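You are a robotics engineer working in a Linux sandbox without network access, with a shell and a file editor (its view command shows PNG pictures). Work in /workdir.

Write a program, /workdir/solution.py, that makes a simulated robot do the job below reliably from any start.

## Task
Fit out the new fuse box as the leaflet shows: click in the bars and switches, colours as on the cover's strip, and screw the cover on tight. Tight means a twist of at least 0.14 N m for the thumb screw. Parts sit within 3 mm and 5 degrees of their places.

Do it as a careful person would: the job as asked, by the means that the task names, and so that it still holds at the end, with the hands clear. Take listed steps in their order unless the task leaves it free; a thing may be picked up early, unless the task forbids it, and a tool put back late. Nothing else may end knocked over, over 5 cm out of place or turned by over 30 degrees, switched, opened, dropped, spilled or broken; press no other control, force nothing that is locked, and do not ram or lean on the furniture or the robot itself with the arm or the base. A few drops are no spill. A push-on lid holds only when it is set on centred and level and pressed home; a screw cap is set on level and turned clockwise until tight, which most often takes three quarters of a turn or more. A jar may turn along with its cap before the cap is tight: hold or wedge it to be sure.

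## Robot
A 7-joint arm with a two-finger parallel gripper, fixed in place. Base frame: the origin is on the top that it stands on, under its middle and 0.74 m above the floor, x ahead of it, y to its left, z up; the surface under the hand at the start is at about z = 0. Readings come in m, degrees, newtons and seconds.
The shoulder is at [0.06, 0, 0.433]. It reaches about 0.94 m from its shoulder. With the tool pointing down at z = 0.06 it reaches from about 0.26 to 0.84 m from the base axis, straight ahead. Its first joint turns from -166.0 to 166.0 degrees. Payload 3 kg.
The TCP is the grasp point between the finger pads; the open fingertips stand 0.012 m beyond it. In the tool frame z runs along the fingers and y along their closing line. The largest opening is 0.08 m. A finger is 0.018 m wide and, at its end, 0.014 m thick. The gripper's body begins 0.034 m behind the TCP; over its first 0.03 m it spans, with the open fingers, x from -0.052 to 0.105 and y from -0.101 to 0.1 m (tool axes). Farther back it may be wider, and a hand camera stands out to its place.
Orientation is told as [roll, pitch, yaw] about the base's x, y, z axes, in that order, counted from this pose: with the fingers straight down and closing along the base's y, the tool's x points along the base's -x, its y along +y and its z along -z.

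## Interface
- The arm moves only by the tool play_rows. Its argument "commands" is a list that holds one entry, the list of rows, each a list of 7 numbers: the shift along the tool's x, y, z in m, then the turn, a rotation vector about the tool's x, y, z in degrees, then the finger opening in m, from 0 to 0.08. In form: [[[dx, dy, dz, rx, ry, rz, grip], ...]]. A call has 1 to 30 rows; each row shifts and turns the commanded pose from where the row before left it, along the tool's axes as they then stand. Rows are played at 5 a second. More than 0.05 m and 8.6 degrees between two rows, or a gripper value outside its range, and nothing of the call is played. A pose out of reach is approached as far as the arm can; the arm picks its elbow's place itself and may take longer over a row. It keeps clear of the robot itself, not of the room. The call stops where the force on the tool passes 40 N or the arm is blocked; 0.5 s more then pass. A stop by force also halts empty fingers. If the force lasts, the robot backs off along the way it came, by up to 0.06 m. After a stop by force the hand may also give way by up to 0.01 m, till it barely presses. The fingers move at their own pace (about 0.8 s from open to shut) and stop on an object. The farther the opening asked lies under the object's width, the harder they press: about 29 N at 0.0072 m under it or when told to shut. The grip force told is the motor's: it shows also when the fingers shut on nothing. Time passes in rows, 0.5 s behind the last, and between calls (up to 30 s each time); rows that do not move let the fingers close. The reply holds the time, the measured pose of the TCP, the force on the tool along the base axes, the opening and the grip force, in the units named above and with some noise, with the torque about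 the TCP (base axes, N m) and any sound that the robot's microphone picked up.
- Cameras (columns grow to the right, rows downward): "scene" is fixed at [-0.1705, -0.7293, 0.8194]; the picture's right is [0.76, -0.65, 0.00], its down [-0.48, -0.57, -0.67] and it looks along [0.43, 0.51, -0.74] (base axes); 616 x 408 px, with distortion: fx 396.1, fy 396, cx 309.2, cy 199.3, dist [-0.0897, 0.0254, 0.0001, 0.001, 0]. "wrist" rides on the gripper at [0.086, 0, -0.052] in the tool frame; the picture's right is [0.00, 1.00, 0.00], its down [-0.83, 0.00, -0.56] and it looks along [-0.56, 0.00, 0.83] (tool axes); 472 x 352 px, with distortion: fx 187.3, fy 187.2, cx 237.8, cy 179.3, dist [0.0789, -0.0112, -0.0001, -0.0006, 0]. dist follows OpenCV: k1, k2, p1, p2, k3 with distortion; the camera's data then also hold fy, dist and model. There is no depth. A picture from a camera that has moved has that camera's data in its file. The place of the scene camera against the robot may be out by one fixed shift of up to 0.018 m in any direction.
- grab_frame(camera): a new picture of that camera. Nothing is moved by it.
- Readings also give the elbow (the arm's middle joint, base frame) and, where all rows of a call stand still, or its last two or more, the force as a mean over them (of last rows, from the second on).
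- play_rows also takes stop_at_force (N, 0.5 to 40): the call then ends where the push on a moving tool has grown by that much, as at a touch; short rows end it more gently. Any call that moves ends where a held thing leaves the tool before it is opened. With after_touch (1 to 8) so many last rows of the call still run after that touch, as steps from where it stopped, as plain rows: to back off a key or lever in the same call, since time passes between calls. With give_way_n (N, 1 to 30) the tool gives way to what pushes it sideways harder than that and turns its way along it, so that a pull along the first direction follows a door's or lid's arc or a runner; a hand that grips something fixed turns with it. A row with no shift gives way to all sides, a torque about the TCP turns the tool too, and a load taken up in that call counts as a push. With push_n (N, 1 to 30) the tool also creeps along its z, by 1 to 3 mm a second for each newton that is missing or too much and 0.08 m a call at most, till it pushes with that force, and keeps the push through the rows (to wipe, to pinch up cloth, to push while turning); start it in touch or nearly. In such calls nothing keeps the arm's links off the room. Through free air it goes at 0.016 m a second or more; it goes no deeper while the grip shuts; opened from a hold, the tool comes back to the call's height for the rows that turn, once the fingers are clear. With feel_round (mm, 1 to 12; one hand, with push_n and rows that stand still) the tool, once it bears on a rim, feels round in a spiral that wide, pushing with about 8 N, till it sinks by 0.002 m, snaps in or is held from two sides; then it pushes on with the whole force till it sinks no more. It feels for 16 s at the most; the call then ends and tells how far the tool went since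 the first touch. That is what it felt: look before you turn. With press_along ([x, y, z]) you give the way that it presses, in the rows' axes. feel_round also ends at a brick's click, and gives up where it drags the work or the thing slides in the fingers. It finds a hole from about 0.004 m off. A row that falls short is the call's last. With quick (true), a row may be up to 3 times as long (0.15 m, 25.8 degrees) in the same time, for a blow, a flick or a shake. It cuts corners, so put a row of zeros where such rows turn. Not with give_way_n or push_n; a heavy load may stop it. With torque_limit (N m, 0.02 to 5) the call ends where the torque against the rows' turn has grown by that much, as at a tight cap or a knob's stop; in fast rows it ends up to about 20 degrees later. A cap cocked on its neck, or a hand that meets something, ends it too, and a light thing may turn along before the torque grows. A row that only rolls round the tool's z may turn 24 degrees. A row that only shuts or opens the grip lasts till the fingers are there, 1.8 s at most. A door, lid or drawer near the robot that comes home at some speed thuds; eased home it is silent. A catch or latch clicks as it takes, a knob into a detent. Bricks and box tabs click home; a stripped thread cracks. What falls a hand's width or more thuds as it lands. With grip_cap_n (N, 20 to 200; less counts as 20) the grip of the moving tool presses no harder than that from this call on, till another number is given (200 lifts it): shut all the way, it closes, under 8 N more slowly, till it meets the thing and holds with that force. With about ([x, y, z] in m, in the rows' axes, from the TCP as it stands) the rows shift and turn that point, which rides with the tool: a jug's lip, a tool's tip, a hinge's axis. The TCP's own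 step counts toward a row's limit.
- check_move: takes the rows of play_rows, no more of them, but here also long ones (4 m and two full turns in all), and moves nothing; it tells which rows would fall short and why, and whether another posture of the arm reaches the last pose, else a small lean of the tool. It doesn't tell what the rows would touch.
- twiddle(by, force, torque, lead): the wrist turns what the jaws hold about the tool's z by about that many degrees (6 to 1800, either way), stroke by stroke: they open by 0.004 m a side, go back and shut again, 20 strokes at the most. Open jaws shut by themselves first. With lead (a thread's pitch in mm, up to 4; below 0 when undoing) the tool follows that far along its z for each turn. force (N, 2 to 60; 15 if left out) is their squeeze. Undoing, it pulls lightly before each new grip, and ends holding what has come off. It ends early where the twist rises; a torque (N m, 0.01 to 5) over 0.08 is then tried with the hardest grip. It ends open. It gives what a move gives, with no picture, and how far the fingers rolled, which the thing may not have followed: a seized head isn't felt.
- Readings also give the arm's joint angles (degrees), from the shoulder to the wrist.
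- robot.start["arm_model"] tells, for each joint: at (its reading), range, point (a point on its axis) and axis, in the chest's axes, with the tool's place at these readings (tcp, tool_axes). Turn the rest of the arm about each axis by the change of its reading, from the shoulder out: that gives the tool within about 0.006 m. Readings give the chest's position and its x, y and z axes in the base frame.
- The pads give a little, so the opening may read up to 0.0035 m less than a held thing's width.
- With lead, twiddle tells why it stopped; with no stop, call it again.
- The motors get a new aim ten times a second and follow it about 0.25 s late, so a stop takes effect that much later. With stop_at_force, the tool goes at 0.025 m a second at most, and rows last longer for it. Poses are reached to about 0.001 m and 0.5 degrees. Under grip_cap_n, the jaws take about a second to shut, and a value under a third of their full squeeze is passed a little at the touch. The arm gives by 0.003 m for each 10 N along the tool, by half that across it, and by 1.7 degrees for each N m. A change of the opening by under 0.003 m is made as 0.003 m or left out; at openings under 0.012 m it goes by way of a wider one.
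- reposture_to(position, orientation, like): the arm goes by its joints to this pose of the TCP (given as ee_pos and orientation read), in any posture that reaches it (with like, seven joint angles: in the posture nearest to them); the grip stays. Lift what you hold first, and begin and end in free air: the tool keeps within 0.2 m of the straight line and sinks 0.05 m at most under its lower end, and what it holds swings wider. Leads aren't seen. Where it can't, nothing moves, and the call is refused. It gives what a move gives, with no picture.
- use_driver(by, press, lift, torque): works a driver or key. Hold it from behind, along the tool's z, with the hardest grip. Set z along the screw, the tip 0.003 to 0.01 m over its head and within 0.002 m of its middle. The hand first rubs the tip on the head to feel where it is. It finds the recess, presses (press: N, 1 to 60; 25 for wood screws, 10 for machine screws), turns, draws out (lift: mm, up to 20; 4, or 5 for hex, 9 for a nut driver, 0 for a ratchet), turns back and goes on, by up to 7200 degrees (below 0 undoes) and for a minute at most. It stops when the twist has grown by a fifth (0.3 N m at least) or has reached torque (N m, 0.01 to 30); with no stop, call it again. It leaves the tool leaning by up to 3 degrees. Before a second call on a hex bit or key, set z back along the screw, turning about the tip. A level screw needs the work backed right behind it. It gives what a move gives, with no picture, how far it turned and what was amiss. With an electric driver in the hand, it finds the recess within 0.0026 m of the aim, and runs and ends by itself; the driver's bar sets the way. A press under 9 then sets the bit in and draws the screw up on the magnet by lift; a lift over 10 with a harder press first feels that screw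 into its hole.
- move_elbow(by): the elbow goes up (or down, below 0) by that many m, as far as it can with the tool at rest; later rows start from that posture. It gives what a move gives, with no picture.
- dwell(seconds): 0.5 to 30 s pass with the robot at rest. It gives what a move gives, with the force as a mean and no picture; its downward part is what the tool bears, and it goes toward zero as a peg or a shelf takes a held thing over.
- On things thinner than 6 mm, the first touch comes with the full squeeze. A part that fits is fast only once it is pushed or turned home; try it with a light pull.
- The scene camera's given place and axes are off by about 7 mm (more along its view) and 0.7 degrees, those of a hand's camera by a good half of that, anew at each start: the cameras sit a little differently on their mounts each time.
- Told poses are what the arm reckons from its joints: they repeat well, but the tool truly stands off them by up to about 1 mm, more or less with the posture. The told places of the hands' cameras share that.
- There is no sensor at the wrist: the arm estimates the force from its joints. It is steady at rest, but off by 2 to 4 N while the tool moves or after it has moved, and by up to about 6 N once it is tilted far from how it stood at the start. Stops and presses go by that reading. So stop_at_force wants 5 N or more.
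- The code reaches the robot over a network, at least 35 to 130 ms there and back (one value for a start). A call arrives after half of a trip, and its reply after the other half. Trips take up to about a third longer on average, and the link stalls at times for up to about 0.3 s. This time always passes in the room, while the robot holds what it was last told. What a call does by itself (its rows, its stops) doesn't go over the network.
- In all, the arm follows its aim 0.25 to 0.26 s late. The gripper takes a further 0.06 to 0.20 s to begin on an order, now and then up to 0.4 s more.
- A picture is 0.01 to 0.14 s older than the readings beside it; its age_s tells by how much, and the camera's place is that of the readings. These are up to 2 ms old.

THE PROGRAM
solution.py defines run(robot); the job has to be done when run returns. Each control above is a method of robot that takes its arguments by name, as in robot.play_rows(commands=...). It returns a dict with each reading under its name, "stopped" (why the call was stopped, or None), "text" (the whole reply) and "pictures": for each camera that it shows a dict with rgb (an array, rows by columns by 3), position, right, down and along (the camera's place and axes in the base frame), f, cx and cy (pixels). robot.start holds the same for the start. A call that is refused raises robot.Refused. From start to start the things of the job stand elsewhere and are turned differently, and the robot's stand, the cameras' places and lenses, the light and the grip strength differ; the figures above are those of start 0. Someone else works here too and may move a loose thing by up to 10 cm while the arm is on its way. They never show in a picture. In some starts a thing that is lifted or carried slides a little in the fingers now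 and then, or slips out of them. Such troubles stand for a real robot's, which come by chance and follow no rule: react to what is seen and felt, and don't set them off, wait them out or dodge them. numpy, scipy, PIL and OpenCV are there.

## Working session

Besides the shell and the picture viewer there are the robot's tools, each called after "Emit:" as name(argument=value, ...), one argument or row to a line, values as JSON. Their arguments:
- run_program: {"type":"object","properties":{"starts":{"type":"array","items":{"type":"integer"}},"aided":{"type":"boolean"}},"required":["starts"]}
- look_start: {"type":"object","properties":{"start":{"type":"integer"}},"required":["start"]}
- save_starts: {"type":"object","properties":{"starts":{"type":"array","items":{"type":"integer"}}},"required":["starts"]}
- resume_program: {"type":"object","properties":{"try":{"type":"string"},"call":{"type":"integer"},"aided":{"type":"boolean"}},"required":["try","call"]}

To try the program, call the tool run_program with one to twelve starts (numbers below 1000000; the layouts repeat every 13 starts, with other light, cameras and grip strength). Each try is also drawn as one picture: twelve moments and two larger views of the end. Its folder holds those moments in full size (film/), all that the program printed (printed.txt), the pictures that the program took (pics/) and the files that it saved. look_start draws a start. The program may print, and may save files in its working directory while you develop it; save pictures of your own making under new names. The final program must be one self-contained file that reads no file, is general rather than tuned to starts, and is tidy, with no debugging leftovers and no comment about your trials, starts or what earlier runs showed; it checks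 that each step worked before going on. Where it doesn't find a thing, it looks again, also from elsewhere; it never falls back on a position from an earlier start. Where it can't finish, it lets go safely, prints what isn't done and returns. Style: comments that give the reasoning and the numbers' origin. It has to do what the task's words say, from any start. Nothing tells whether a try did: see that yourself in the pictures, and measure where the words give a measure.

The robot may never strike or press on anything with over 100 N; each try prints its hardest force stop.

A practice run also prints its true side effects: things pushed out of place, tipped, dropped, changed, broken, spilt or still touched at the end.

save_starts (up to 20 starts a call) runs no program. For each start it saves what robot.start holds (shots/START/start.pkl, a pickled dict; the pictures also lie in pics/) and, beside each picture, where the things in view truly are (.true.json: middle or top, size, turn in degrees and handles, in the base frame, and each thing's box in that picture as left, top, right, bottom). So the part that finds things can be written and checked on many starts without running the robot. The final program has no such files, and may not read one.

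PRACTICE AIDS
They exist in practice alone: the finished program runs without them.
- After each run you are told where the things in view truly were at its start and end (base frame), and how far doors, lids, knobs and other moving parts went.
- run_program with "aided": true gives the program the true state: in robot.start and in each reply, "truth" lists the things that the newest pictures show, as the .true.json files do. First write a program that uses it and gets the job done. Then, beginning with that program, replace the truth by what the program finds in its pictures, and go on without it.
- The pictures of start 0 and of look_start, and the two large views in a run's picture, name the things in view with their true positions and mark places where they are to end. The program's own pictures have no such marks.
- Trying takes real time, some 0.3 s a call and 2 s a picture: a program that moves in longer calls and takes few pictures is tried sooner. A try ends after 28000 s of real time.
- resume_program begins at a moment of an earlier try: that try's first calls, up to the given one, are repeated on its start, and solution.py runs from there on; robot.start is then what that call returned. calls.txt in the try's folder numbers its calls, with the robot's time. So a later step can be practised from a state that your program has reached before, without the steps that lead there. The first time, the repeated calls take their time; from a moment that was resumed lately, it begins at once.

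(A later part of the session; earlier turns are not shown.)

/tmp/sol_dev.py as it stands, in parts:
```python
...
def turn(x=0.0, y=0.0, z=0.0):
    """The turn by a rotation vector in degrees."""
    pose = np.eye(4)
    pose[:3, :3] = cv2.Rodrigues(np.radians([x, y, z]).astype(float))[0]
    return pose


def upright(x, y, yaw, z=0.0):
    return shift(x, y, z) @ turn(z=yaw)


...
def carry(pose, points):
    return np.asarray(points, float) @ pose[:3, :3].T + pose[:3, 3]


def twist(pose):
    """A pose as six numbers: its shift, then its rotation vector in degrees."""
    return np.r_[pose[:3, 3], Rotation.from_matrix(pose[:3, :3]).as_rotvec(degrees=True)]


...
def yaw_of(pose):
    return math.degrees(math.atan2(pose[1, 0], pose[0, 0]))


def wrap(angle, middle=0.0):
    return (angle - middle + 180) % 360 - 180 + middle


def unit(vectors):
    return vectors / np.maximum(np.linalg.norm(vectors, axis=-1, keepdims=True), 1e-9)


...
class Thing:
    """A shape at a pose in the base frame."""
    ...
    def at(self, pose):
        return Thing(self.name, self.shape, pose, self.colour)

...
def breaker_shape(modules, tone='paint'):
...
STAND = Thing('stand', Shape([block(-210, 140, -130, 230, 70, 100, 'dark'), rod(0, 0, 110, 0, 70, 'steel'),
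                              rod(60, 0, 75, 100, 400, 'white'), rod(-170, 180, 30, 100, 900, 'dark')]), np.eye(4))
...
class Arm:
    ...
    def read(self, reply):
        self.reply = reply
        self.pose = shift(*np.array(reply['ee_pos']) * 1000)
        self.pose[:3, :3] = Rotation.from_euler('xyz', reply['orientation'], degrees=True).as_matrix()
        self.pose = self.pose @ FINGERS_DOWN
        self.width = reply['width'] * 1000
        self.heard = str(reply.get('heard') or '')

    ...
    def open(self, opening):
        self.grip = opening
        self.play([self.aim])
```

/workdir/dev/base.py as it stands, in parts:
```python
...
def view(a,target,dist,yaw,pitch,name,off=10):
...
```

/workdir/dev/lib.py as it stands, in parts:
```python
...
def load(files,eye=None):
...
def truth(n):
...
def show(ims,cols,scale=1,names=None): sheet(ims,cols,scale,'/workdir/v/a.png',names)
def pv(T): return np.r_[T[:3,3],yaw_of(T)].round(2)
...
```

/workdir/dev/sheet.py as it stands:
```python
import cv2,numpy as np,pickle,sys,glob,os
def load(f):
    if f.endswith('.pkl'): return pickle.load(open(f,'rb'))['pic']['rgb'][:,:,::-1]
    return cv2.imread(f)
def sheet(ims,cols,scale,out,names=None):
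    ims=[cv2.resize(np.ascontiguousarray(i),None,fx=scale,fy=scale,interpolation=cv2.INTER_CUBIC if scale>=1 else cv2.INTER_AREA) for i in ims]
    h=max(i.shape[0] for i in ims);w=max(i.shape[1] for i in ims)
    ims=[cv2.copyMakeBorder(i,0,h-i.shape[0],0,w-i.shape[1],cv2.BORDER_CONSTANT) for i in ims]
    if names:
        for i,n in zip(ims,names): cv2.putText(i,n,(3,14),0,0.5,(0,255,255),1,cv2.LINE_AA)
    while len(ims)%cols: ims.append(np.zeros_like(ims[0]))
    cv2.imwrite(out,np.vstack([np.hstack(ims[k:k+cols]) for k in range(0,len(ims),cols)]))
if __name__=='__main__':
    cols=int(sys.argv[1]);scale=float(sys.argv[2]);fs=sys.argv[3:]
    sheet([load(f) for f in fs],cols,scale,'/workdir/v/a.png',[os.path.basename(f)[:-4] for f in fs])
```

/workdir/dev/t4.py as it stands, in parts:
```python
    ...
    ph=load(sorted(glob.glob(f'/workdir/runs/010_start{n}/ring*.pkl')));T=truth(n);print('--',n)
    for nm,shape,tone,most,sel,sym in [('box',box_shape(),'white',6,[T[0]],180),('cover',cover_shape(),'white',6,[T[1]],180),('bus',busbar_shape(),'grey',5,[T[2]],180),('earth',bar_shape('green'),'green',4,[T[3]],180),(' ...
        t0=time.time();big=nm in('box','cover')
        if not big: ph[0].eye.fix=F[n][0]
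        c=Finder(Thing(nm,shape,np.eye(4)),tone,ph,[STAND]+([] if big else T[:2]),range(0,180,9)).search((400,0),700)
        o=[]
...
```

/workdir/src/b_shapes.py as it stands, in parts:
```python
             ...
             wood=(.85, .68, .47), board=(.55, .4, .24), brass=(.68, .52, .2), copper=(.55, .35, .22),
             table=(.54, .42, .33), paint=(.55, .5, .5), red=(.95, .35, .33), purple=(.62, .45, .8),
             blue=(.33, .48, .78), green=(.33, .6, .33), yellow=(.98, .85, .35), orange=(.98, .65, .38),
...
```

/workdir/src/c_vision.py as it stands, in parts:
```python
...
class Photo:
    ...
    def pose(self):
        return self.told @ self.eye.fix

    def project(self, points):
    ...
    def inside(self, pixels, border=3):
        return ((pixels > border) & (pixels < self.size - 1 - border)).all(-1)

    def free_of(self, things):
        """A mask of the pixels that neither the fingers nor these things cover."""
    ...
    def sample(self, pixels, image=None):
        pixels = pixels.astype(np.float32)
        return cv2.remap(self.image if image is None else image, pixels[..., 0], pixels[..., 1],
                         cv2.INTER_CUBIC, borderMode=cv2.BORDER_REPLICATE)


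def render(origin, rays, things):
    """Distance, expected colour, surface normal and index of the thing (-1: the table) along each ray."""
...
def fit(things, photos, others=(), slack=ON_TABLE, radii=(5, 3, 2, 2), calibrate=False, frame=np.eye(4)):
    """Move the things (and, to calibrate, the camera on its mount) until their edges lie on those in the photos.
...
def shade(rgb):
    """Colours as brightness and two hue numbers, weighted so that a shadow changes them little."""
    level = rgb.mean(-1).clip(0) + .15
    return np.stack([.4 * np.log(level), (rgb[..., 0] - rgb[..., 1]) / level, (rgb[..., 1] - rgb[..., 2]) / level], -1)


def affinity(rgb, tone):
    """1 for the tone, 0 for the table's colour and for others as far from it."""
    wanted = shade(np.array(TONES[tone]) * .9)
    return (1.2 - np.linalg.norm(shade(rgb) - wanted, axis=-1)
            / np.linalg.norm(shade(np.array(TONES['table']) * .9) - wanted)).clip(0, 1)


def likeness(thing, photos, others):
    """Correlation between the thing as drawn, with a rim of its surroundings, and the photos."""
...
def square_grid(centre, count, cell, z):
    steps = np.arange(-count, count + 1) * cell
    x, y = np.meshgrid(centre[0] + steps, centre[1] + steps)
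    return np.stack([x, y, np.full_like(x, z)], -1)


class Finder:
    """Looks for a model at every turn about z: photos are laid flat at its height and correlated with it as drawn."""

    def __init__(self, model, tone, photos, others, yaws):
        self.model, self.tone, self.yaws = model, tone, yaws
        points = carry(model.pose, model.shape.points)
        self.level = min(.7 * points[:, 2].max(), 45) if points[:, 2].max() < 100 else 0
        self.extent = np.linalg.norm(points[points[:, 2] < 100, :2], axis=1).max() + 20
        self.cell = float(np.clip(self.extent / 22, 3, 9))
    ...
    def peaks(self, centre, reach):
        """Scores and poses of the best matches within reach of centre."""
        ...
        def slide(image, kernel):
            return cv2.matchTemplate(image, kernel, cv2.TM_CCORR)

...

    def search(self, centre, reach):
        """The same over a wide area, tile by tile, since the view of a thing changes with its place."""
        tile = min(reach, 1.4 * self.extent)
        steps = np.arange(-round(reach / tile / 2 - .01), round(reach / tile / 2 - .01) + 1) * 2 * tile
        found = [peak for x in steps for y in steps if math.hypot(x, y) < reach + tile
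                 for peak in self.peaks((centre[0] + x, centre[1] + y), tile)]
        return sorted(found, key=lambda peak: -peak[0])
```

```bash
cd /workdir && sed -i 's/return cv2.matchTemplate(image, kernel, cv2.TM_CCORR)/return cv2.matchTemplate(np.float32(image), kernel, cv2.TM_CCORR)/' src/c_vision.py && cd dev && (OMP_NUM_THREADS=1 python3 t4.py 13 15 > /tmp/o1 & OMP_NUM_THREADS=1 python3 t4.py 19 24 > /tmp/o2; wait; cat /tmp/o1 /tmp/o2)
```

```text
-- 13
box 1.7s #0 0.73 12mm 2d
cover 1.0s #0 0.73 8mm 1d
bus 1.9s #0 0.69 1mm 4d
earth 1.9s #1 0.60 2mm 5d
neutral 2.5s #0 0.76 5mm 0d
wide 4.6s #7 0.49 3mm 4d | #0 0.62 1mm 0d
narrow 4.1s #4 0.53 4mm 4d | #28 0.41 2mm 3d | #3 0.58 6mm 6d | #9 0.49 10mm 4d | #141 0.31 3mm 2d | #6 0.51 5mm 8d | #2 0.63 5mm 0d | #32 0.41 3mm 3d
rack 1.8s #0 0.81 1mm 4d
-- 15
box 1.6s #0 0.73 7mm 4d
cover 1.0s #0 0.63 18mm 3d
bus 1.8s #0 0.77 2mm 3d
earth 1.4s #0 0.79 2mm 5d
neutral 2.5s #41 0.31 49mm 1d
wide 4.7s #1 0.66 1mm 2d | #0 0.74 1mm 3d
narrow 4.5s #0 0.77 1mm 0d | #8 0.63 7mm 1d | #4 0.68 4mm 2d | #6 0.68 3mm 3d | #1 0.72 1mm 0d | #2 0.71 2mm 3d | #5 0.68 1mm 4d | #3 0.68 2mm 5d
rack 2.0s #0 0.75 0mm 4d
-- 19
box 1.6s #0 0.68 4mm 2d
cover 1.0s #0 0.72 13mm 2d
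bus 2.0s #0 0.75 3mm 3d
earth 2.0s #0 0.67 5mm 0d
neutral 2.7s #0 0.59 3mm 1d
wide 4.7s #131 0.31 102mm 24d | #2 0.54 3mm 1d
narrow 4.2s #2 0.59 7mm 8d | #43 0.40 5mm 3d | #1 0.60 5mm 6d | #14 0.47 15mm 5d | #157 0.31 3mm 9d | #183 0.30 55mm 39d | #4 0.58 5mm 1d | #170 0.31 41mm 40d
rack 1.5s #0 0.76 5mm 2d
-- 24
box 1.6s #0 0.70 11mm 4d
cover 1.0s #0 0.64 6mm 1d
bus 1.9s #1 0.81 4mm 2d
earth 2.0s #0 0.85 4mm 1d
neutral 2.6s #0 0.79 3mm 1d
wide 4.6s #6 0.53 2mm 7d | #5 0.57 3mm 3d
narrow 4.4s #0 0.68 2mm 0d | #52 0.39 2mm 3d | #81 0.35 5mm 23d | #108 0.33 10mm 33d | #16 0.47 8mm 16d | #3 0.58 2mm 0d | #1 0.60 3mm 7d | #147 0.30 49mm 9d
rack 1.9s #0 0.71 2mm 1d
```

```bash
cd /workdir/dev && cat > t5.py <<'E'
from lib import *
ims=[]
for n,i in ((19,0),(13,0),(24,2)):
    p=load([f'/workdir/runs/010_start{n}/ring{i}.pkl'])[0]
    c=(p.image[:,:,::-1]*215).clip(0,255).astype(np.uint8);a=cv2.cvtColor((affinity(p.image,'white')*255).astype(np.uint8),cv2.COLOR_GRAY2BGR)
    s=(slice(60,280),slice(100,380)) if n!=24 else (slice(130,350),slice(190,470))
    ims+=[c[s],a[s]]
show(ims[::2]+ims[1::2],3,1.7)
E
python3 t5.py
```

```text
(no output)
```

View /workdir/v/a.png

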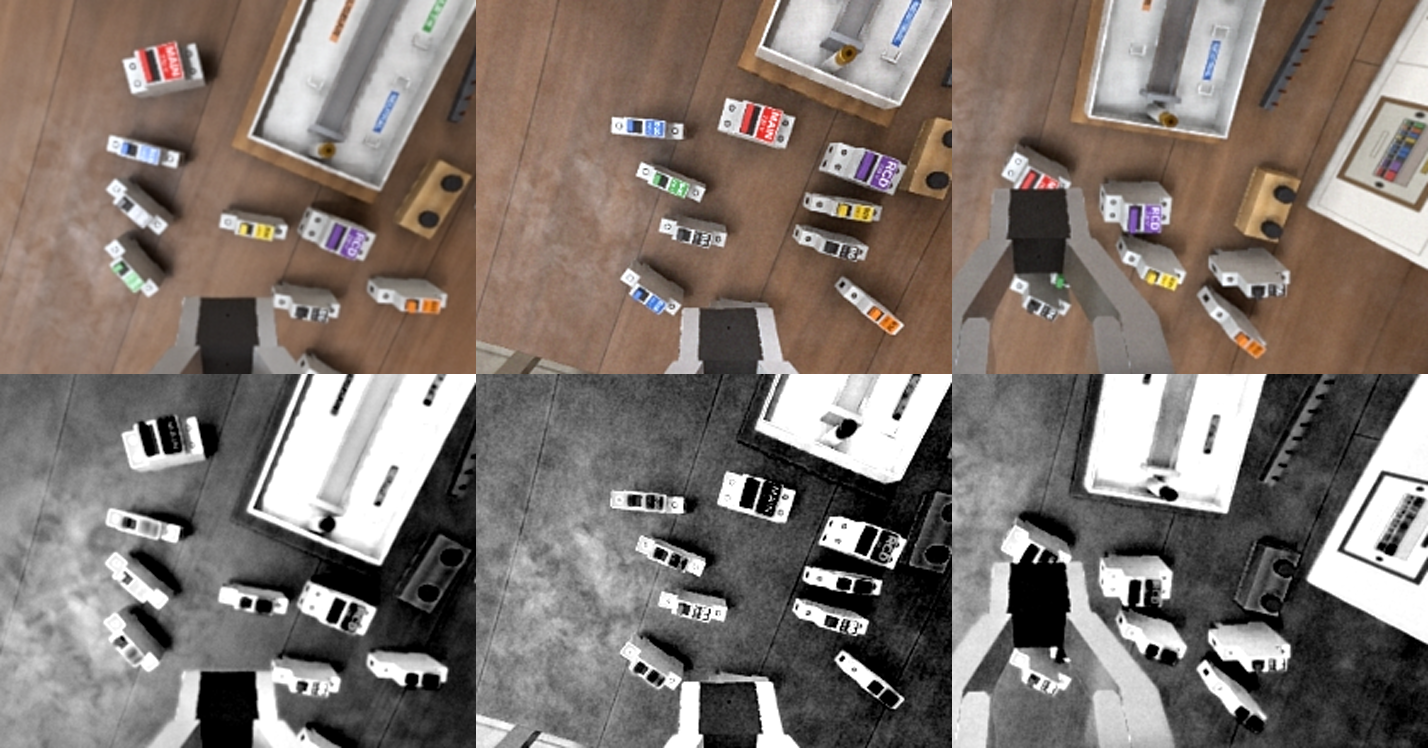

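```bash
cd /workdir && sed -i 's/paint=(.55, .5, .5)/paint=(.5, .42, .58)/' src/b_shapes.py && cd dev && python3 - <<'E'
s=open('t4.py').read()
s=s.replace("for nm,shape,tone,most,sel,sym in [","for nm,shape,tone,most,sel,sym in [x for x in [").replace("[T[15]],180)]:","[T[15]],180)] if x[0] in ('wide','narrow')]:").replace("range(0,180,9)","range(0,360,12)")
open('t4.py','w').write(s)
E
(OMP_NUM_THREADS=1 python3 t4.py 13 15 16 18 > /tmp/o1 & OMP_NUM_THREADS=1 python3 t4.py 19 24 21 22 > /tmp/o2; wait; cat /tmp/o1 /tmp/o2)
```

```text
-- 13
wide 6.4s #5 0.52 3mm 2d | #0 0.65 2mm 6d
narrow 5.9s #4 0.55 4mm 1d | #19 0.43 2mm 3d | #3 0.59 3mm 6d | #9 0.50 14mm 13d | #142 0.31 3mm 5d | #7 0.52 2mm 1d | #0 0.67 6mm 0d | #17 0.44 7mm 3d
-- 15
wide 6.7s #1 0.69 1mm 5d | #0 0.80 1mm 3d
narrow 6.1s #0 0.76 1mm 6d | #8 0.60 3mm 2d | #5 0.69 4mm 2d | #6 0.65 3mm 0d | #1 0.76 2mm 0d | #2 0.73 2mm 3d | #3 0.72 1mm 5d | #4 0.70 4mm 2d
-- 16
wide 6.7s #4 0.54 5mm 0d | #1 0.61 4mm 2d
narrow 6.2s #4 0.60 12mm 13d | #191 0.31 21mm 0d | #2 0.64 5mm 3d | #115 0.34 22mm 24d | #3 0.61 4mm 1d | #10 0.49 6mm 12d | #12 0.48 7mm 6d | #16 0.47 6mm 6d
-- 18
wide 6.2s #0 0.64 2mm 0d | #3 0.58 2mm 6d
narrow 5.6s #5 0.58 11mm 9d | #70 0.42 6mm 3d | #1 0.64 6mm 0d | #16 0.50 11mm 10d | #2 0.62 3mm 5d | #7 0.55 9mm 3d | #6 0.57 1mm 2d | #67 0.42 9mm 5d
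-- 19
wide 6.8s #131 0.31 17mm 69d | #1 0.60 2mm 5d
narrow 6.1s #4 0.59 9mm 8d | #37 0.40 2mm 0d | #1 0.62 5mm 3d | #13 0.46 15mm 5d | #89 0.35 3mm 3d | #94 0.34 46mm 78d | #3 0.60 5mm 1d | #153 0.31 55mm 26d
-- 24
wide 6.6s #3 0.59 2mm 4d | #4 0.59 2mm 0d
narrow 6.0s #0 0.64 2mm 6d | #55 0.39 2mm 3d | #37 0.41 3mm 2d | #117 0.33 10mm 39d | #38 0.41 8mm 7d | #2 0.62 3mm 0d | #1 0.64 2mm 1d | #143 0.30 49mm 24d
-- 21
wide 5.9s #7 0.56 3mm 3d | #3 0.59 2mm 5d
narrow 5.4s #14 0.51 5mm 1d | #2 0.65 4mm 1d | #0 0.72 5mm 4d | #6 0.57 5mm 1d | #7 0.56 2mm 3d | #4 0.62 4mm 3d | #144 0.31 2mm 5d | #8 0.56 5mm 0d
-- 22
wide 5.9s #7 0.52 5mm 5d | #0 0.65 4mm 4d
narrow 5.6s #2 0.66 1mm 0d | #8 0.54 4mm 0d | #3 0.63 4mm 5d | #76 0.36 16mm 7d | #9 0.54 2mm 6d | #6 0.58 8mm 4d | #5 0.59 4mm 4d | #64 0.38 4mm 6d
```

```bash
cd /workdir/dev && cat > t5.py <<'E'
from lib import *
F=pickle.load(open('fits010.pkl','rb'));n=19
ph=load(sorted(glob.glob(f'/workdir/runs/010_start{n}/ring*.pkl')));T=truth(n);ph[0].eye.fix=F[n][0];ims=[]
for k in (5,8,14):
  t=T[k];f=Finder(t.at(np.eye(4)),'white',ph,[STAND]+T[:2],range(0,360,12))
  print([(round(s,2),pv(p)) for s,p in sorted(f.peaks(t.pose[:2,3],30),key=lambda x:-x[0])[:2]],pv(t.pose))
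  g=square_grid(t.pose[:2,3],30,f.cell,f.level)
  for p,m,v in f.layers[:3]:
    px=p.project(g);o=p.pose[:3,3];_,c,_,w=render(o,unit(g-o).reshape(-1,3),[t])
    ims+=[np.dstack([x]*3).clip(0,1)*255 for x in (p.sample(px,v)*.8*p.sample(px,m)*p.inside(px)+.2*p.inside(px),affinity(c*.9,'white').reshape(g.shape[:2]))]
show([i.astype(np.uint8) for i in ims],6,3.5)
E
python3 t5.py
```

```text
[(np.float64(0.49), array([  84., -285.,    0.,  -60.])), (np.float64(0.32), array([  99., -276.,    0.,   24.]))] [  84. -285.    0.  -57.]
[(np.float64(0.47), array([  90., -380.,    0.,   96.])), (np.float64(0.33), array([  66., -383.,    0.,  -96.]))] [  90. -380.    0.  -84.]
[] [ 121. -521.    0. -122.]
```

View /workdir/v/a.png

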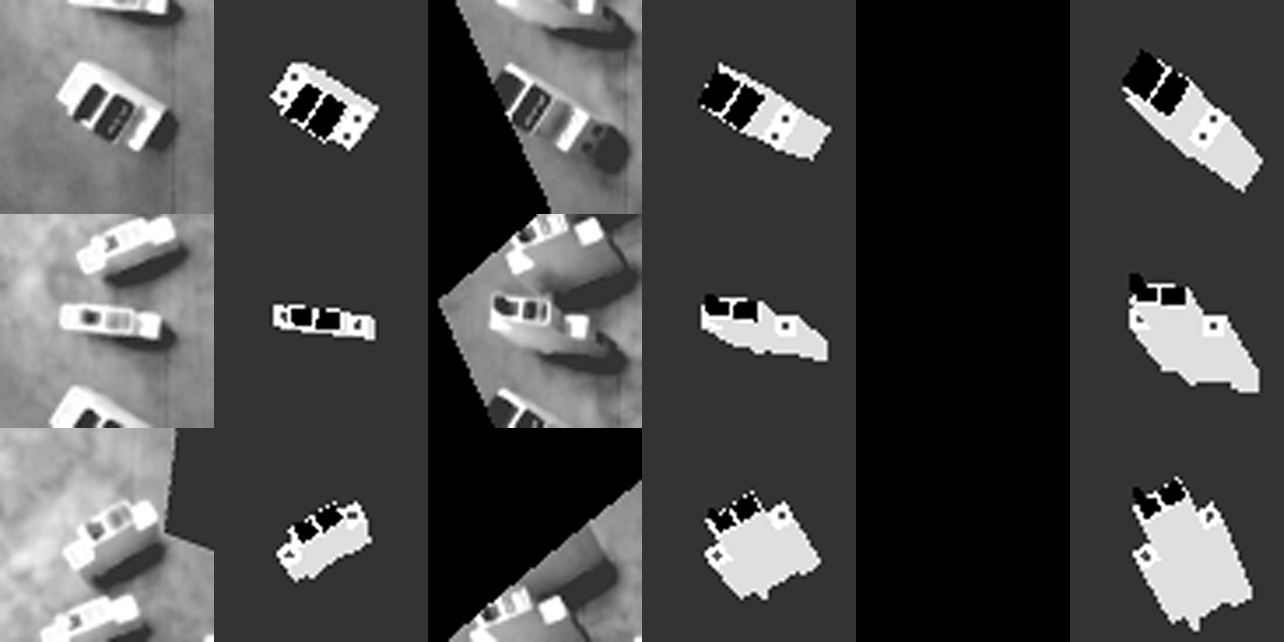

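```bash
cd /workdir && python3 - <<'E'
s=open('src/c_vision.py').read()
a=s.index('class Finder')
s=s[:a]+'''W_AFF, W_C, W_BLUR = .6, .04, .9


def traits(rgb, tone):
    """Three numbers for each pixel: how like the tone it is, and the direction of any edge through it.

    Directions are doubled, so an edge reads the same whichever side the shadow darkens."""
    rgb = np.float32(rgb)
    across, down = (cv2.Sobel(shade(cv2.GaussianBlur(rgb, (0, 0), .6)) * np.float32((1.6, 1, 1)), -1, *order, scale=1 / 8) for order in ((1, 0), (0, 1)))
    xx, yy, xy = ((a * b).sum(-1) for a, b in ((across, across), (down, down), (across, down)))
    strength = xx + yy + W_C ** 2
    return cv2.GaussianBlur(np.float32(np.stack([W_AFF * affinity(rgb, tone), (xx - yy) / strength, 2 * xy / strength], -1)), (0, 0), W_BLUR)


class Finder:
    """Looks for a model at every turn about z: photos are laid flat at its height and correlated with it as drawn."""

    def __init__(self, model, tone, photos, others, yaws):
        self.model, self.tone, self.yaws = model, tone, yaws
        points = carry(model.pose, model.shape.points)
        self.level = min(.75 * points[:, 2].max(), 52) if points[:, 2].max() < 100 else 0
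        self.extent = np.linalg.norm(points[points[:, 2] < 100, :2], axis=1).max() + 20
        self.cell = float(np.clip(self.extent / 22, 3, 9))
        self.layers = [(photo, photo.free_of(others), cv2.GaussianBlur(photo.image, (0, 0), self.cell / 6))
                       for photo in photos]

    def peaks(self, centre, reach):
        """Scores and poses of the best matches within reach of centre."""
        half, span = math.ceil(self.extent / self.cell) + 2, math.ceil(reach / self.cell)
        grid, patch = (square_grid(centre, count, self.cell, self.level) for count in (half + span, half))
        views = []
        for photo, mask, image in self.layers:
            pixels = photo.project(grid)
            free = cv2.erode(np.float32(photo.sample(pixels, mask) * photo.inside(pixels) > .5), np.ones((3, 3)))
            origin = photo.pose[:3, 3]
            steepness = -unit(grid[half + span, half + span] - origin)[2]
            if free.mean() * steepness > .08:
                views.append((free.mean() * steepness ** 2, origin, free, free[..., None] * traits(photo.sample(pixels, image), self.tone)))
        views = sorted(views, key=lambda view: -view[0])[:3]
        # A tile without the tone, or without edges, holds nothing.
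        if not any(((seen[..., 0] > .3 * W_AFF) & (np.hypot(seen[..., 1], seen[..., 2]) > .3))[half // 2:-half // 2, half // 2:-half // 2].sum() > 15
                   for *_, seen in views):
            return []

        def slide(image, kernel):
            return cv2.matchTemplate(image, kernel, cv2.TM_CCORR)

        best, best_yaw = np.zeros((2, 2 * span + 1, 2 * span + 1))
        for yaw in self.yaws:
            thing = self.model.at(upright(*centre[:2], yaw) @ self.model.pose)
            joint = seen_spread = drawn_spread = whole = 0
            for _, origin, free, seen in views:
                _, colour, _, which = render(origin, unit(patch - origin).reshape(-1, 3), [thing])
                drawn = traits(colour.reshape(patch.shape) * .9, self.tone)
                rim = cv2.dilate(np.float32(which == 0).reshape(patch.shape[:2]), np.ones((5, 5)))
                drawn[..., 0] -= (drawn[..., 0] * rim).sum() / rim.sum()
                drawn *= rim[..., None]
                count, power = slide(free, rim) + 1e-3, (drawn * drawn).sum(-1)
                total = slide(seen[..., 0].copy(), rim)
                joint += slide(seen, drawn) - total * slide(free, drawn[..., 0].copy()) / count
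                seen_spread += slide((seen * seen).sum(-1), rim) - total * total / count + .02 * count
                drawn_spread += slide(free, power)
                whole = max(whole, power.sum())
            # The added share of one whole view keeps a glimpse of a corner from scoring high.
            score = joint / np.sqrt(seen_spread.clip(1e-3) * (drawn_spread.clip(0) + .3 * whole + 1e-3))
            best_yaw[score > best] = yaw
            best = np.maximum(best, score)
        rows, columns = np.nonzero((best == cv2.dilate(best, np.ones((5, 5)))) & (best > .25))
        return [(best[r, c], upright(*grid[r + half, c + half, :2], best_yaw[r, c]) @ self.model.pose)
                for r, c in zip(rows, columns)]

'''+s[s.index('    def search(self'):]
open('src/c_vision.py','w').write(s)
E
cd dev && cat > t6.py <<'E'
import lib;from lib import *
F=pickle.load(open('fits010.pkl','rb'))
def err(pose,t,sym): return np.linalg.norm((pose-t.pose)[:2,3]),abs((yaw_of(pose)-yaw_of(t.pose)+sym/2)%sym-sym/2)
for par in eval(sys.argv[1]):
  lib.W_AFF,lib.W_C,lib.W_BLUR=par;print(par)
  for n in (13,16,19,22):
    ph=load(sorted(glob.glob(f'/workdir/runs/010_start{n}/ring*.pkl')));T=truth(n);ph[0].eye.fix=F[n][0];t0=time.time()
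    c=Finder(Thing('',breaker_shape(1),np.eye(4)),'white',ph,[STAND]+T[:2],range(0,180,10)).search(np.mean([t.middle for t in T[5:15]],0),280)
    o=[max([s for s,p in c if err(p,t,180)[0]<8 and err(p,t,180)[1]<12] or [0]) for t in T[7:15]]
    f=[s for s,p in c if min(err(p,t,180)[0] for t in T[5:15])>30]
    print(n,np.array(o),'false',np.array(f[:3]),round(time.time()-t0,1))
E
(OMP_NUM_THREADS=1 python3 t6.py "[(.6,.04,.9),(.01,.04,.9),(1,.04,.9)]" > /tmp/o1 & OMP_NUM_THREADS=1 python3 t6.py "[(.6,.08,.9),(.6,.06,1.3),(.6,.06,.6)]" > /tmp/o2; wait; cat /tmp/o1 /tmp/o2)
```

```text
(0.6, 0.04, 0.9)
13 [0.46 0.53 0.48 0.55 0.39 0.4  0.66 0.59] false [0.43 0.42 0.41] 1.7
16 [0.48 0.48 0.54 0.36 0.59 0.49 0.4  0.51] false [0.51 0.5  0.49] 1.6
19 [0.55 0.49 0.52 0.45 0.49 0.37 0.61 0.42] false [0.45 0.44 0.43] 1.4
22 [0.68 0.53 0.47 0.56 0.57 0.53 0.59 0.47] false [0.56 0.52 0.45] 1.9
(0.01, 0.04, 0.9)
13 [0.47 0.55 0.46 0.56 0.39 0.42 0.66 0.61] false [0.45 0.44 0.43] 1.9
16 [0.47 0.5  0.5  0.39 0.58 0.49 0.42 0.52] false [0.53 0.52 0.52] 1.7
19 [0.55 0.53 0.52 0.48 0.52 0.4  0.59 0.44] false [0.47 0.45 0.45] 1.5
22 [0.68 0.53 0.44 0.57 0.57 0.53 0.58 0.48] false [0.59 0.55 0.47] 1.9
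(1, 0.04, 0.9)
13 [0.46 0.51 0.51 0.54 0.39 0.39 0.67 0.55] false [0.42 0.4  0.39] 1.8
16 [0.49 0.45 0.58 0.32 0.59 0.48 0.38 0.5 ] false [0.47 0.47 0.46] 1.7
19 [0.54 0.45 0.53 0.43 0.44 0.33 0.63 0.38] false [0.41 0.41 0.41] 1.5
22 [0.68 0.52 0.49 0.54 0.57 0.53 0.6  0.47] false [0.51 0.47 0.42] 1.9
(0.6, 0.08, 0.9)
13 [0.46 0.51 0.46 0.51 0.38 0.37 0.65 0.55] false [0.42 0.4  0.37] 1.8
16 [0.46 0.42 0.52 0.28 0.59 0.43 0.35 0.48] false [0.42 0.38 0.37] 1.4
19 [0.5  0.43 0.49 0.43 0.42 0.32 0.59 0.37] false [0.4  0.39 0.38] 1.4
22 [0.66 0.54 0.46 0.49 0.57 0.47 0.55 0.48] false [0.5  0.43 0.4 ] 1.9
(0.6, 0.06, 1.3)
13 [0.49 0.54 0.49 0.55 0.44 0.38 0.67 0.58] false [0.48 0.46 0.43] 1.8
16 [0.48 0.45 0.56 0.31 0.61 0.45 0.37 0.49] false [0.5  0.42 0.39] 1.4
19 [0.54 0.5  0.53 0.45 0.47 0.37 0.63 0.4 ] false [0.47 0.45 0.45] 1.5
22 [0.67 0.54 0.5  0.53 0.58 0.52 0.59 0.47] false [0.56 0.52 0.46] 1.9
(0.6, 0.06, 0.6)
13 [0.43 0.49 0.43 0.48 0.33 0.37 0.62 0.54] false [0.38 0.36 0.35] 1.8
16 [0.44 0.43 0.48 0.31 0.56 0.43 0.35 0.48] false [0.45 0.44 0.43] 1.7
19 [0.49 0.43 0.47 0.42 0.43 0.34 0.55 0.38] false [0.39 0.37 0.37] 1.5
22 [0.64 0.51 0.42 0.49 0.54 0.48 0.53 0.47] false [0.4  0.38 0.32] 1.7
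```

```bash
cd /workdir && sed -i 's/^W_AFF, W_C, W_BLUR = .*/W_AFF, W_C, W_BLUR = .6, .05, 1.0/' src/c_vision.py && cd dev && cat > t6.py <<'E'
import lib;from lib import *
F=pickle.load(open('fits010.pkl','rb'))
def err(pose,t,sym): return np.linalg.norm((pose-t.pose)[:2,3]),abs((yaw_of(pose)-yaw_of(t.pose)+sym/2)%sym-sym/2)
for n in map(int,sys.argv[1:]):
    ph=load(sorted(glob.glob(f'/workdir/runs/010_start{n}/ring*.pkl')));T=truth(n);ph[0].eye.fix=F[n][0];t0=time.time();oth=[STAND]+T[:2]
    sh=breaker_shape(1);c=Finder(Thing('',sh,np.eye(4)),'white',ph,oth,range(0,180,10)).search(np.mean([t.middle for t in T[5:15]],0),280)[:50]
    R=[]
    for s,p in c:
        for f in (0,180):
            t=Thing('',sh,p@turn(z=f));q,k=fit([t],ph,oth,radii=(4,3,2,2));R.append((t.pose,q[0],k[0],likeness(t,ph,oth)))
    good=lambda p,t:err(p,t,360)[0]<3 and err(p,t,360)[1]<4
    best=[max([(l+q,q,l) for p,q,k,l in R if good(p,t)] or [(0,0,0)]) for t in T[7:15]]
    flip=[max([(l+q,q,l) for p,q,k,l in R if err(p,t,360)[0]<15 and not good(p,t)] or [(0,0,0)]) for t in T[7:15]]
    f=sorted([(l+q,q,l,k) for p,q,k,l in R if min(err(p,t,180)[0] for t in T[5:15])>30])[::-1][:4]
    print(n,round(time.time()-t0,1),'\n q',np.array(best)[:,1],'near',np.array(flip)[:,1],'false',np.array(f)[:,1],np.array(f)[:,3],'\n l',np.array(best)[:,2],'near',np.array(flip)[:,2],'false',np.array(f)[:,2])
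E
(OMP_NUM_THREADS=1 python3 t6.py 13 15 16 18 > /tmp/o1 & OMP_NUM_THREADS=1 python3 t6.py 19 21 22 24 > /tmp/o2; wait; cat /tmp/o1 /tmp/o2)
```

```text
13 5.5 
 q [0.87 0.88 0.81 0.8  0.75 0.86 0.86 0.73] near [0.78 0.83 0.67 0.68 0.73 0.66 0.78 0.61] false [1.   1.   0.26 0.37] [  1.   1. 193. 139.] 
 l [0.58 0.64 0.68 0.55 0.05 0.59 0.32 0.24] near [0.55 0.57 0.6  0.52 0.09 0.53 0.32 0.28] false [0.07 0.05 0.64 0.5 ]
15 6.7 
 q [0.91 0.82 0.94 0.9  0.71 0.91 0.81 0.77] near [0.69 0.75 0.79 0.77 0.7  0.68 0.79 0.64] false [0.31 0.25 0.41 0.45] [164. 144. 183. 195.] 
 l [0.82 0.74 0.82 0.73 0.28 0.78 0.37 0.36] near [0.78 0.7  0.74 0.71 0.32 0.72 0.37 0.39] false [0.61 0.64 0.43 0.39]
16 5.6 
 q [0.72 0.72 0.   0.49 0.74 0.72 0.   0.58] near [0.64 0.6  0.79 0.49 0.7  0.58 0.6  0.54] false [0.3  0.4  0.32 0.25] [199. 182. 148. 197.] 
 l [0.55 0.54 0.   0.31 0.18 0.59 0.   0.22] near [0.55 0.5  0.78 0.32 0.22 0.55 0.37 0.22] false [0.7  0.57 0.62 0.68]
18 5.2 
 q [0.77 0.71 0.91 0.76 0.76 0.82 0.7  0.57] near [0.69 0.65 0.71 0.62 0.75 0.64 0.7  0.54] false [1.   0.8  0.78 0.53] [ 2. 25. 40. 17.] 
 l [0.5  0.55 0.69 0.6  0.23 0.68 0.35 0.2 ] near [0.49 0.5  0.61 0.57 0.25 0.63 0.34 0.23] false [0.73 0.57 0.57 0.47]
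19 5.8 
 q [0.   0.79 0.   0.   0.   0.   0.   0.  ] near [0.77 0.68 0.88 0.69 0.58 0.57 0.8  0.73] false [0.71 0.37 0.35 0.3 ] [ 45. 179. 174. 197.] 
 l [0.   0.58 0.   0.   0.   0.   0.   0.  ] near [0.65 0.55 0.67 0.47 0.18 0.33 0.34 0.24] false [0.21 0.54 0.55 0.56]
21 5.8 
 q [0.84 0.83 0.97 0.77 0.76 0.86 0.67 0.83] near [0.76 0.75 0.73 0.67 0.77 0.65 0.71 0.71] false [0.26 0.33 0.24 0.24] [204. 157. 188. 197.] 
 l [0.65 0.76 0.82 0.66 0.22 0.64 0.23 0.37] near [0.62 0.68 0.74 0.62 0.24 0.59 0.22 0.39] false [0.68 0.6  0.66 0.66]
22 7.5 
 q [0.91 0.85 0.82 0.72 0.66 0.72 0.77 0.64] near [0.8  0.71 0.66 0.61 0.64 0.59 0.68 0.55] false [0.58 0.47 0.41 0.27] [ 36.  36. 130. 157.] 
 l [0.78 0.67 0.74 0.55 0.23 0.66 0.39 0.3 ] near [0.73 0.6  0.66 0.51 0.26 0.63 0.39 0.31] false [0.42 0.53 0.58 0.69]
24 5.8 
 q [0.86 0.74 0.   0.   0.73 0.93 0.71 0.64] near [0.77 0.57 0.   0.4  0.69 0.75 0.59 0.58] false [0.3  0.56 0.22 0.23] [141. 154. 151. 129.] 
 l [0.7  0.42 0.   0.   0.2  0.58 0.28 0.25] near [0.65 0.36 0.   0.28 0.21 0.48 0.29 0.29] false [0.66 0.38 0.67 0.64]
```

```bash
cd /workdir/dev && cat > t2.py <<'E'
from lib import *
out={}
for n in range(13,25):
    ph=load(sorted(glob.glob(f'/workdir/runs/010_start{n}/[rf]*.pkl')));T=truth(n);T0=[t.pose for t in T];t0=time.time()
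    fit(T[:2],ph[5:],T[2:]+[STAND],radii=(7,5,3,2),calibrate=True);f1=twist(ph[0].eye.fix)
    q,c=fit(T,ph,[STAND],radii=(3,2,2,2),calibrate=True)
    d=np.array([np.r_[(t.pose-a)[:3,3],wrap(yaw_of(t.pose)-yaw_of(a))] for a,t in zip(T0,T)])
    print(n,f1,twist(ph[0].eye.fix),'mean',d[:-2].mean(0),'max',abs(d[:-2]).max(0),'q',q[:5],q[5:15].min().round(2),q[15:])
    if n==19: print(d.T)
    out[n]=(ph[0].eye.fix,[t.pose for t in T])
pickle.dump(out,open('fits010.pkl','wb'))
E
python3 t2.py
```

```text
13 [-2.1  -0.93  0.18 -0.34 -0.09  0.04] [-4.23 -1.18 -0.15 -0.36 -0.13  0.35] mean [ 0.03  0.01  0.03 -0.16] max [1.12 1.75 0.66 0.73] q [0.79 0.97 0.68 0.87 0.74] 0.79 [1.   0.99 1.  ]
14 [-1.07  0.26  9.4  -0.09  0.55 -0.08] [-0.37  0.73  9.88  0.    0.59 -0.22] mean [1.14 0.47 0.07 0.14] max [2.43 1.48 0.95 0.7 ] q [0.81 0.98 0.64 0.8  0.8 ] 0.8 [1.   1.   0.99]
15 [-0.44  0.95  2.31  0.25 -0.53  0.79] [ 4.01  1.82  1.39  0.3  -0.26  0.01] mean [0.89 0.67 0.06 0.02] max [6.85 2.76 1.21 0.51] q [0.8  0.93 0.76 0.64 0.67] 0.84 [1.   0.96 0.96]
16 [-0.18 -1.53 -8.32 -0.13 -0.18  0.63] [ 1.95 -1.67 -7.82 -0.11 -0.17  0.32] mean [-0.43 -1.9   0.22 -0.17] max [1.42 3.53 0.92 1.11] q [0.7  0.97 0.52 0.67 0.67] 0.7 [0.99 0.99 0.95]
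17 [-0.48 -2.16 -3.6  -0.05 -0.18  0.26] [ 0.64 -2.47 -3.78 -0.06 -0.19  0.12] mean [0.56 0.14 0.14 0.03] max [1.32 0.87 0.79 0.68] q [0.75 0.97 0.66 0.77 0.67] 0.79 [1.   1.   0.99]
18 [-0.06 -0.99 -8.68 -0.19  0.38 -0.11] [-0.1  -0.95 -8.66 -0.17  0.36 -0.11] mean [ 0.68 -0.09  0.02 -0.11] max [1.6  1.1  0.73 0.88] q [0.76 0.99 0.51 0.65 0.68] 0.8 [1.   1.   0.97]
19 [ 0.15  2.07 -0.93 -0.14  0.25  0.24] [ 4.41  1.91 -1.45 -0.16  0.34 -0.43] mean [2.36 1.02 0.26 0.42] max [4.77 3.12 0.89 0.97] q [0.75 0.96 0.5  0.79 0.66] 0.67 [1.   0.98 0.95]
[[ 1.77 -0.72  1.19 -0.02  0.31  1.5   2.46  3.67  2.54  4.47  3.29  3.25  4.77  2.96  3.56  2.82  2.38  3.05]
 [ 1.7   2.01  2.57  2.37  3.12 -0.2   0.81  1.14 -0.18  1.21 -0.46  0.64 -0.78  1.64 -0.74  1.54  1.97  1.8 ]
 [ 0.89  0.25  0.18  0.39  0.29 -0.23  0.44  0.48 -0.22  0.43  0.13  0.13  0.14  0.41  0.25  0.16 -0.06 -0.06]
 [ 0.5   0.57  0.44  0.97  0.43  0.37  0.23  0.67  0.42  0.5   0.67  0.56 -0.58 -0.4   0.52  0.79  7.41  6.05]]
20 [-2.21 -1.45 -2.65 -0.53 -0.06 -0.03] [ 0.26 -0.66 -1.67 -0.36  0.04 -0.45] mean [ 0.25  0.17 -0.1  -0.  ] max [1.03 1.45 0.51 0.43] q [0.75 0.98 0.72 0.8  0.79] 0.81 [1.   0.98 0.98]
21 [-5.62 -1.35  6.16 -0.12  0.03  1.59] [ 3.7  -1.83  5.77 -0.17  0.23  0.18] mean [ 5.    1.57  0.11 -0.38] max [12.72 15.81  0.69  9.09] q [0.67 0.96 0.47 0.57 0.56] 0.26 [0.32 0.79 0.33]
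22 [-1.69  1.45  5.01 -0.25  0.11  0.38] [ 2.33  1.8   4.8  -0.21  0.26 -0.28] mean [ 0.18 -0.86  0.17 -0.05] max [1.06 1.74 0.81 0.58] q [0.72 0.98 0.54 0.73 0.7 ] 0.74 [1.   0.98 0.98]
23 [-1.61 -0.86  3.97  0.47 -0.24 -0.06] [-2.14 -1.28  3.67  0.44 -0.42  0.13] mean [ 1.37 -0.68  0.22  0.06] max [2.55 1.56 0.82 0.56] q [0.71 0.96 0.5  0.71 0.65] 0.7 [1. 1. 1.]
24 [ 1.09 -0.12 -1.08  0.11  0.83 -0.33] [-1.24 -0.69 -1.78  0.03  0.6   0.22] mean [ 0.97  0.35  0.11 -0.89] max [ 6.85  2.33  0.79 11.33] q [0.78 0.99 0.79 0.67 0.76] 0.53 [1.   1.   0.92]
```

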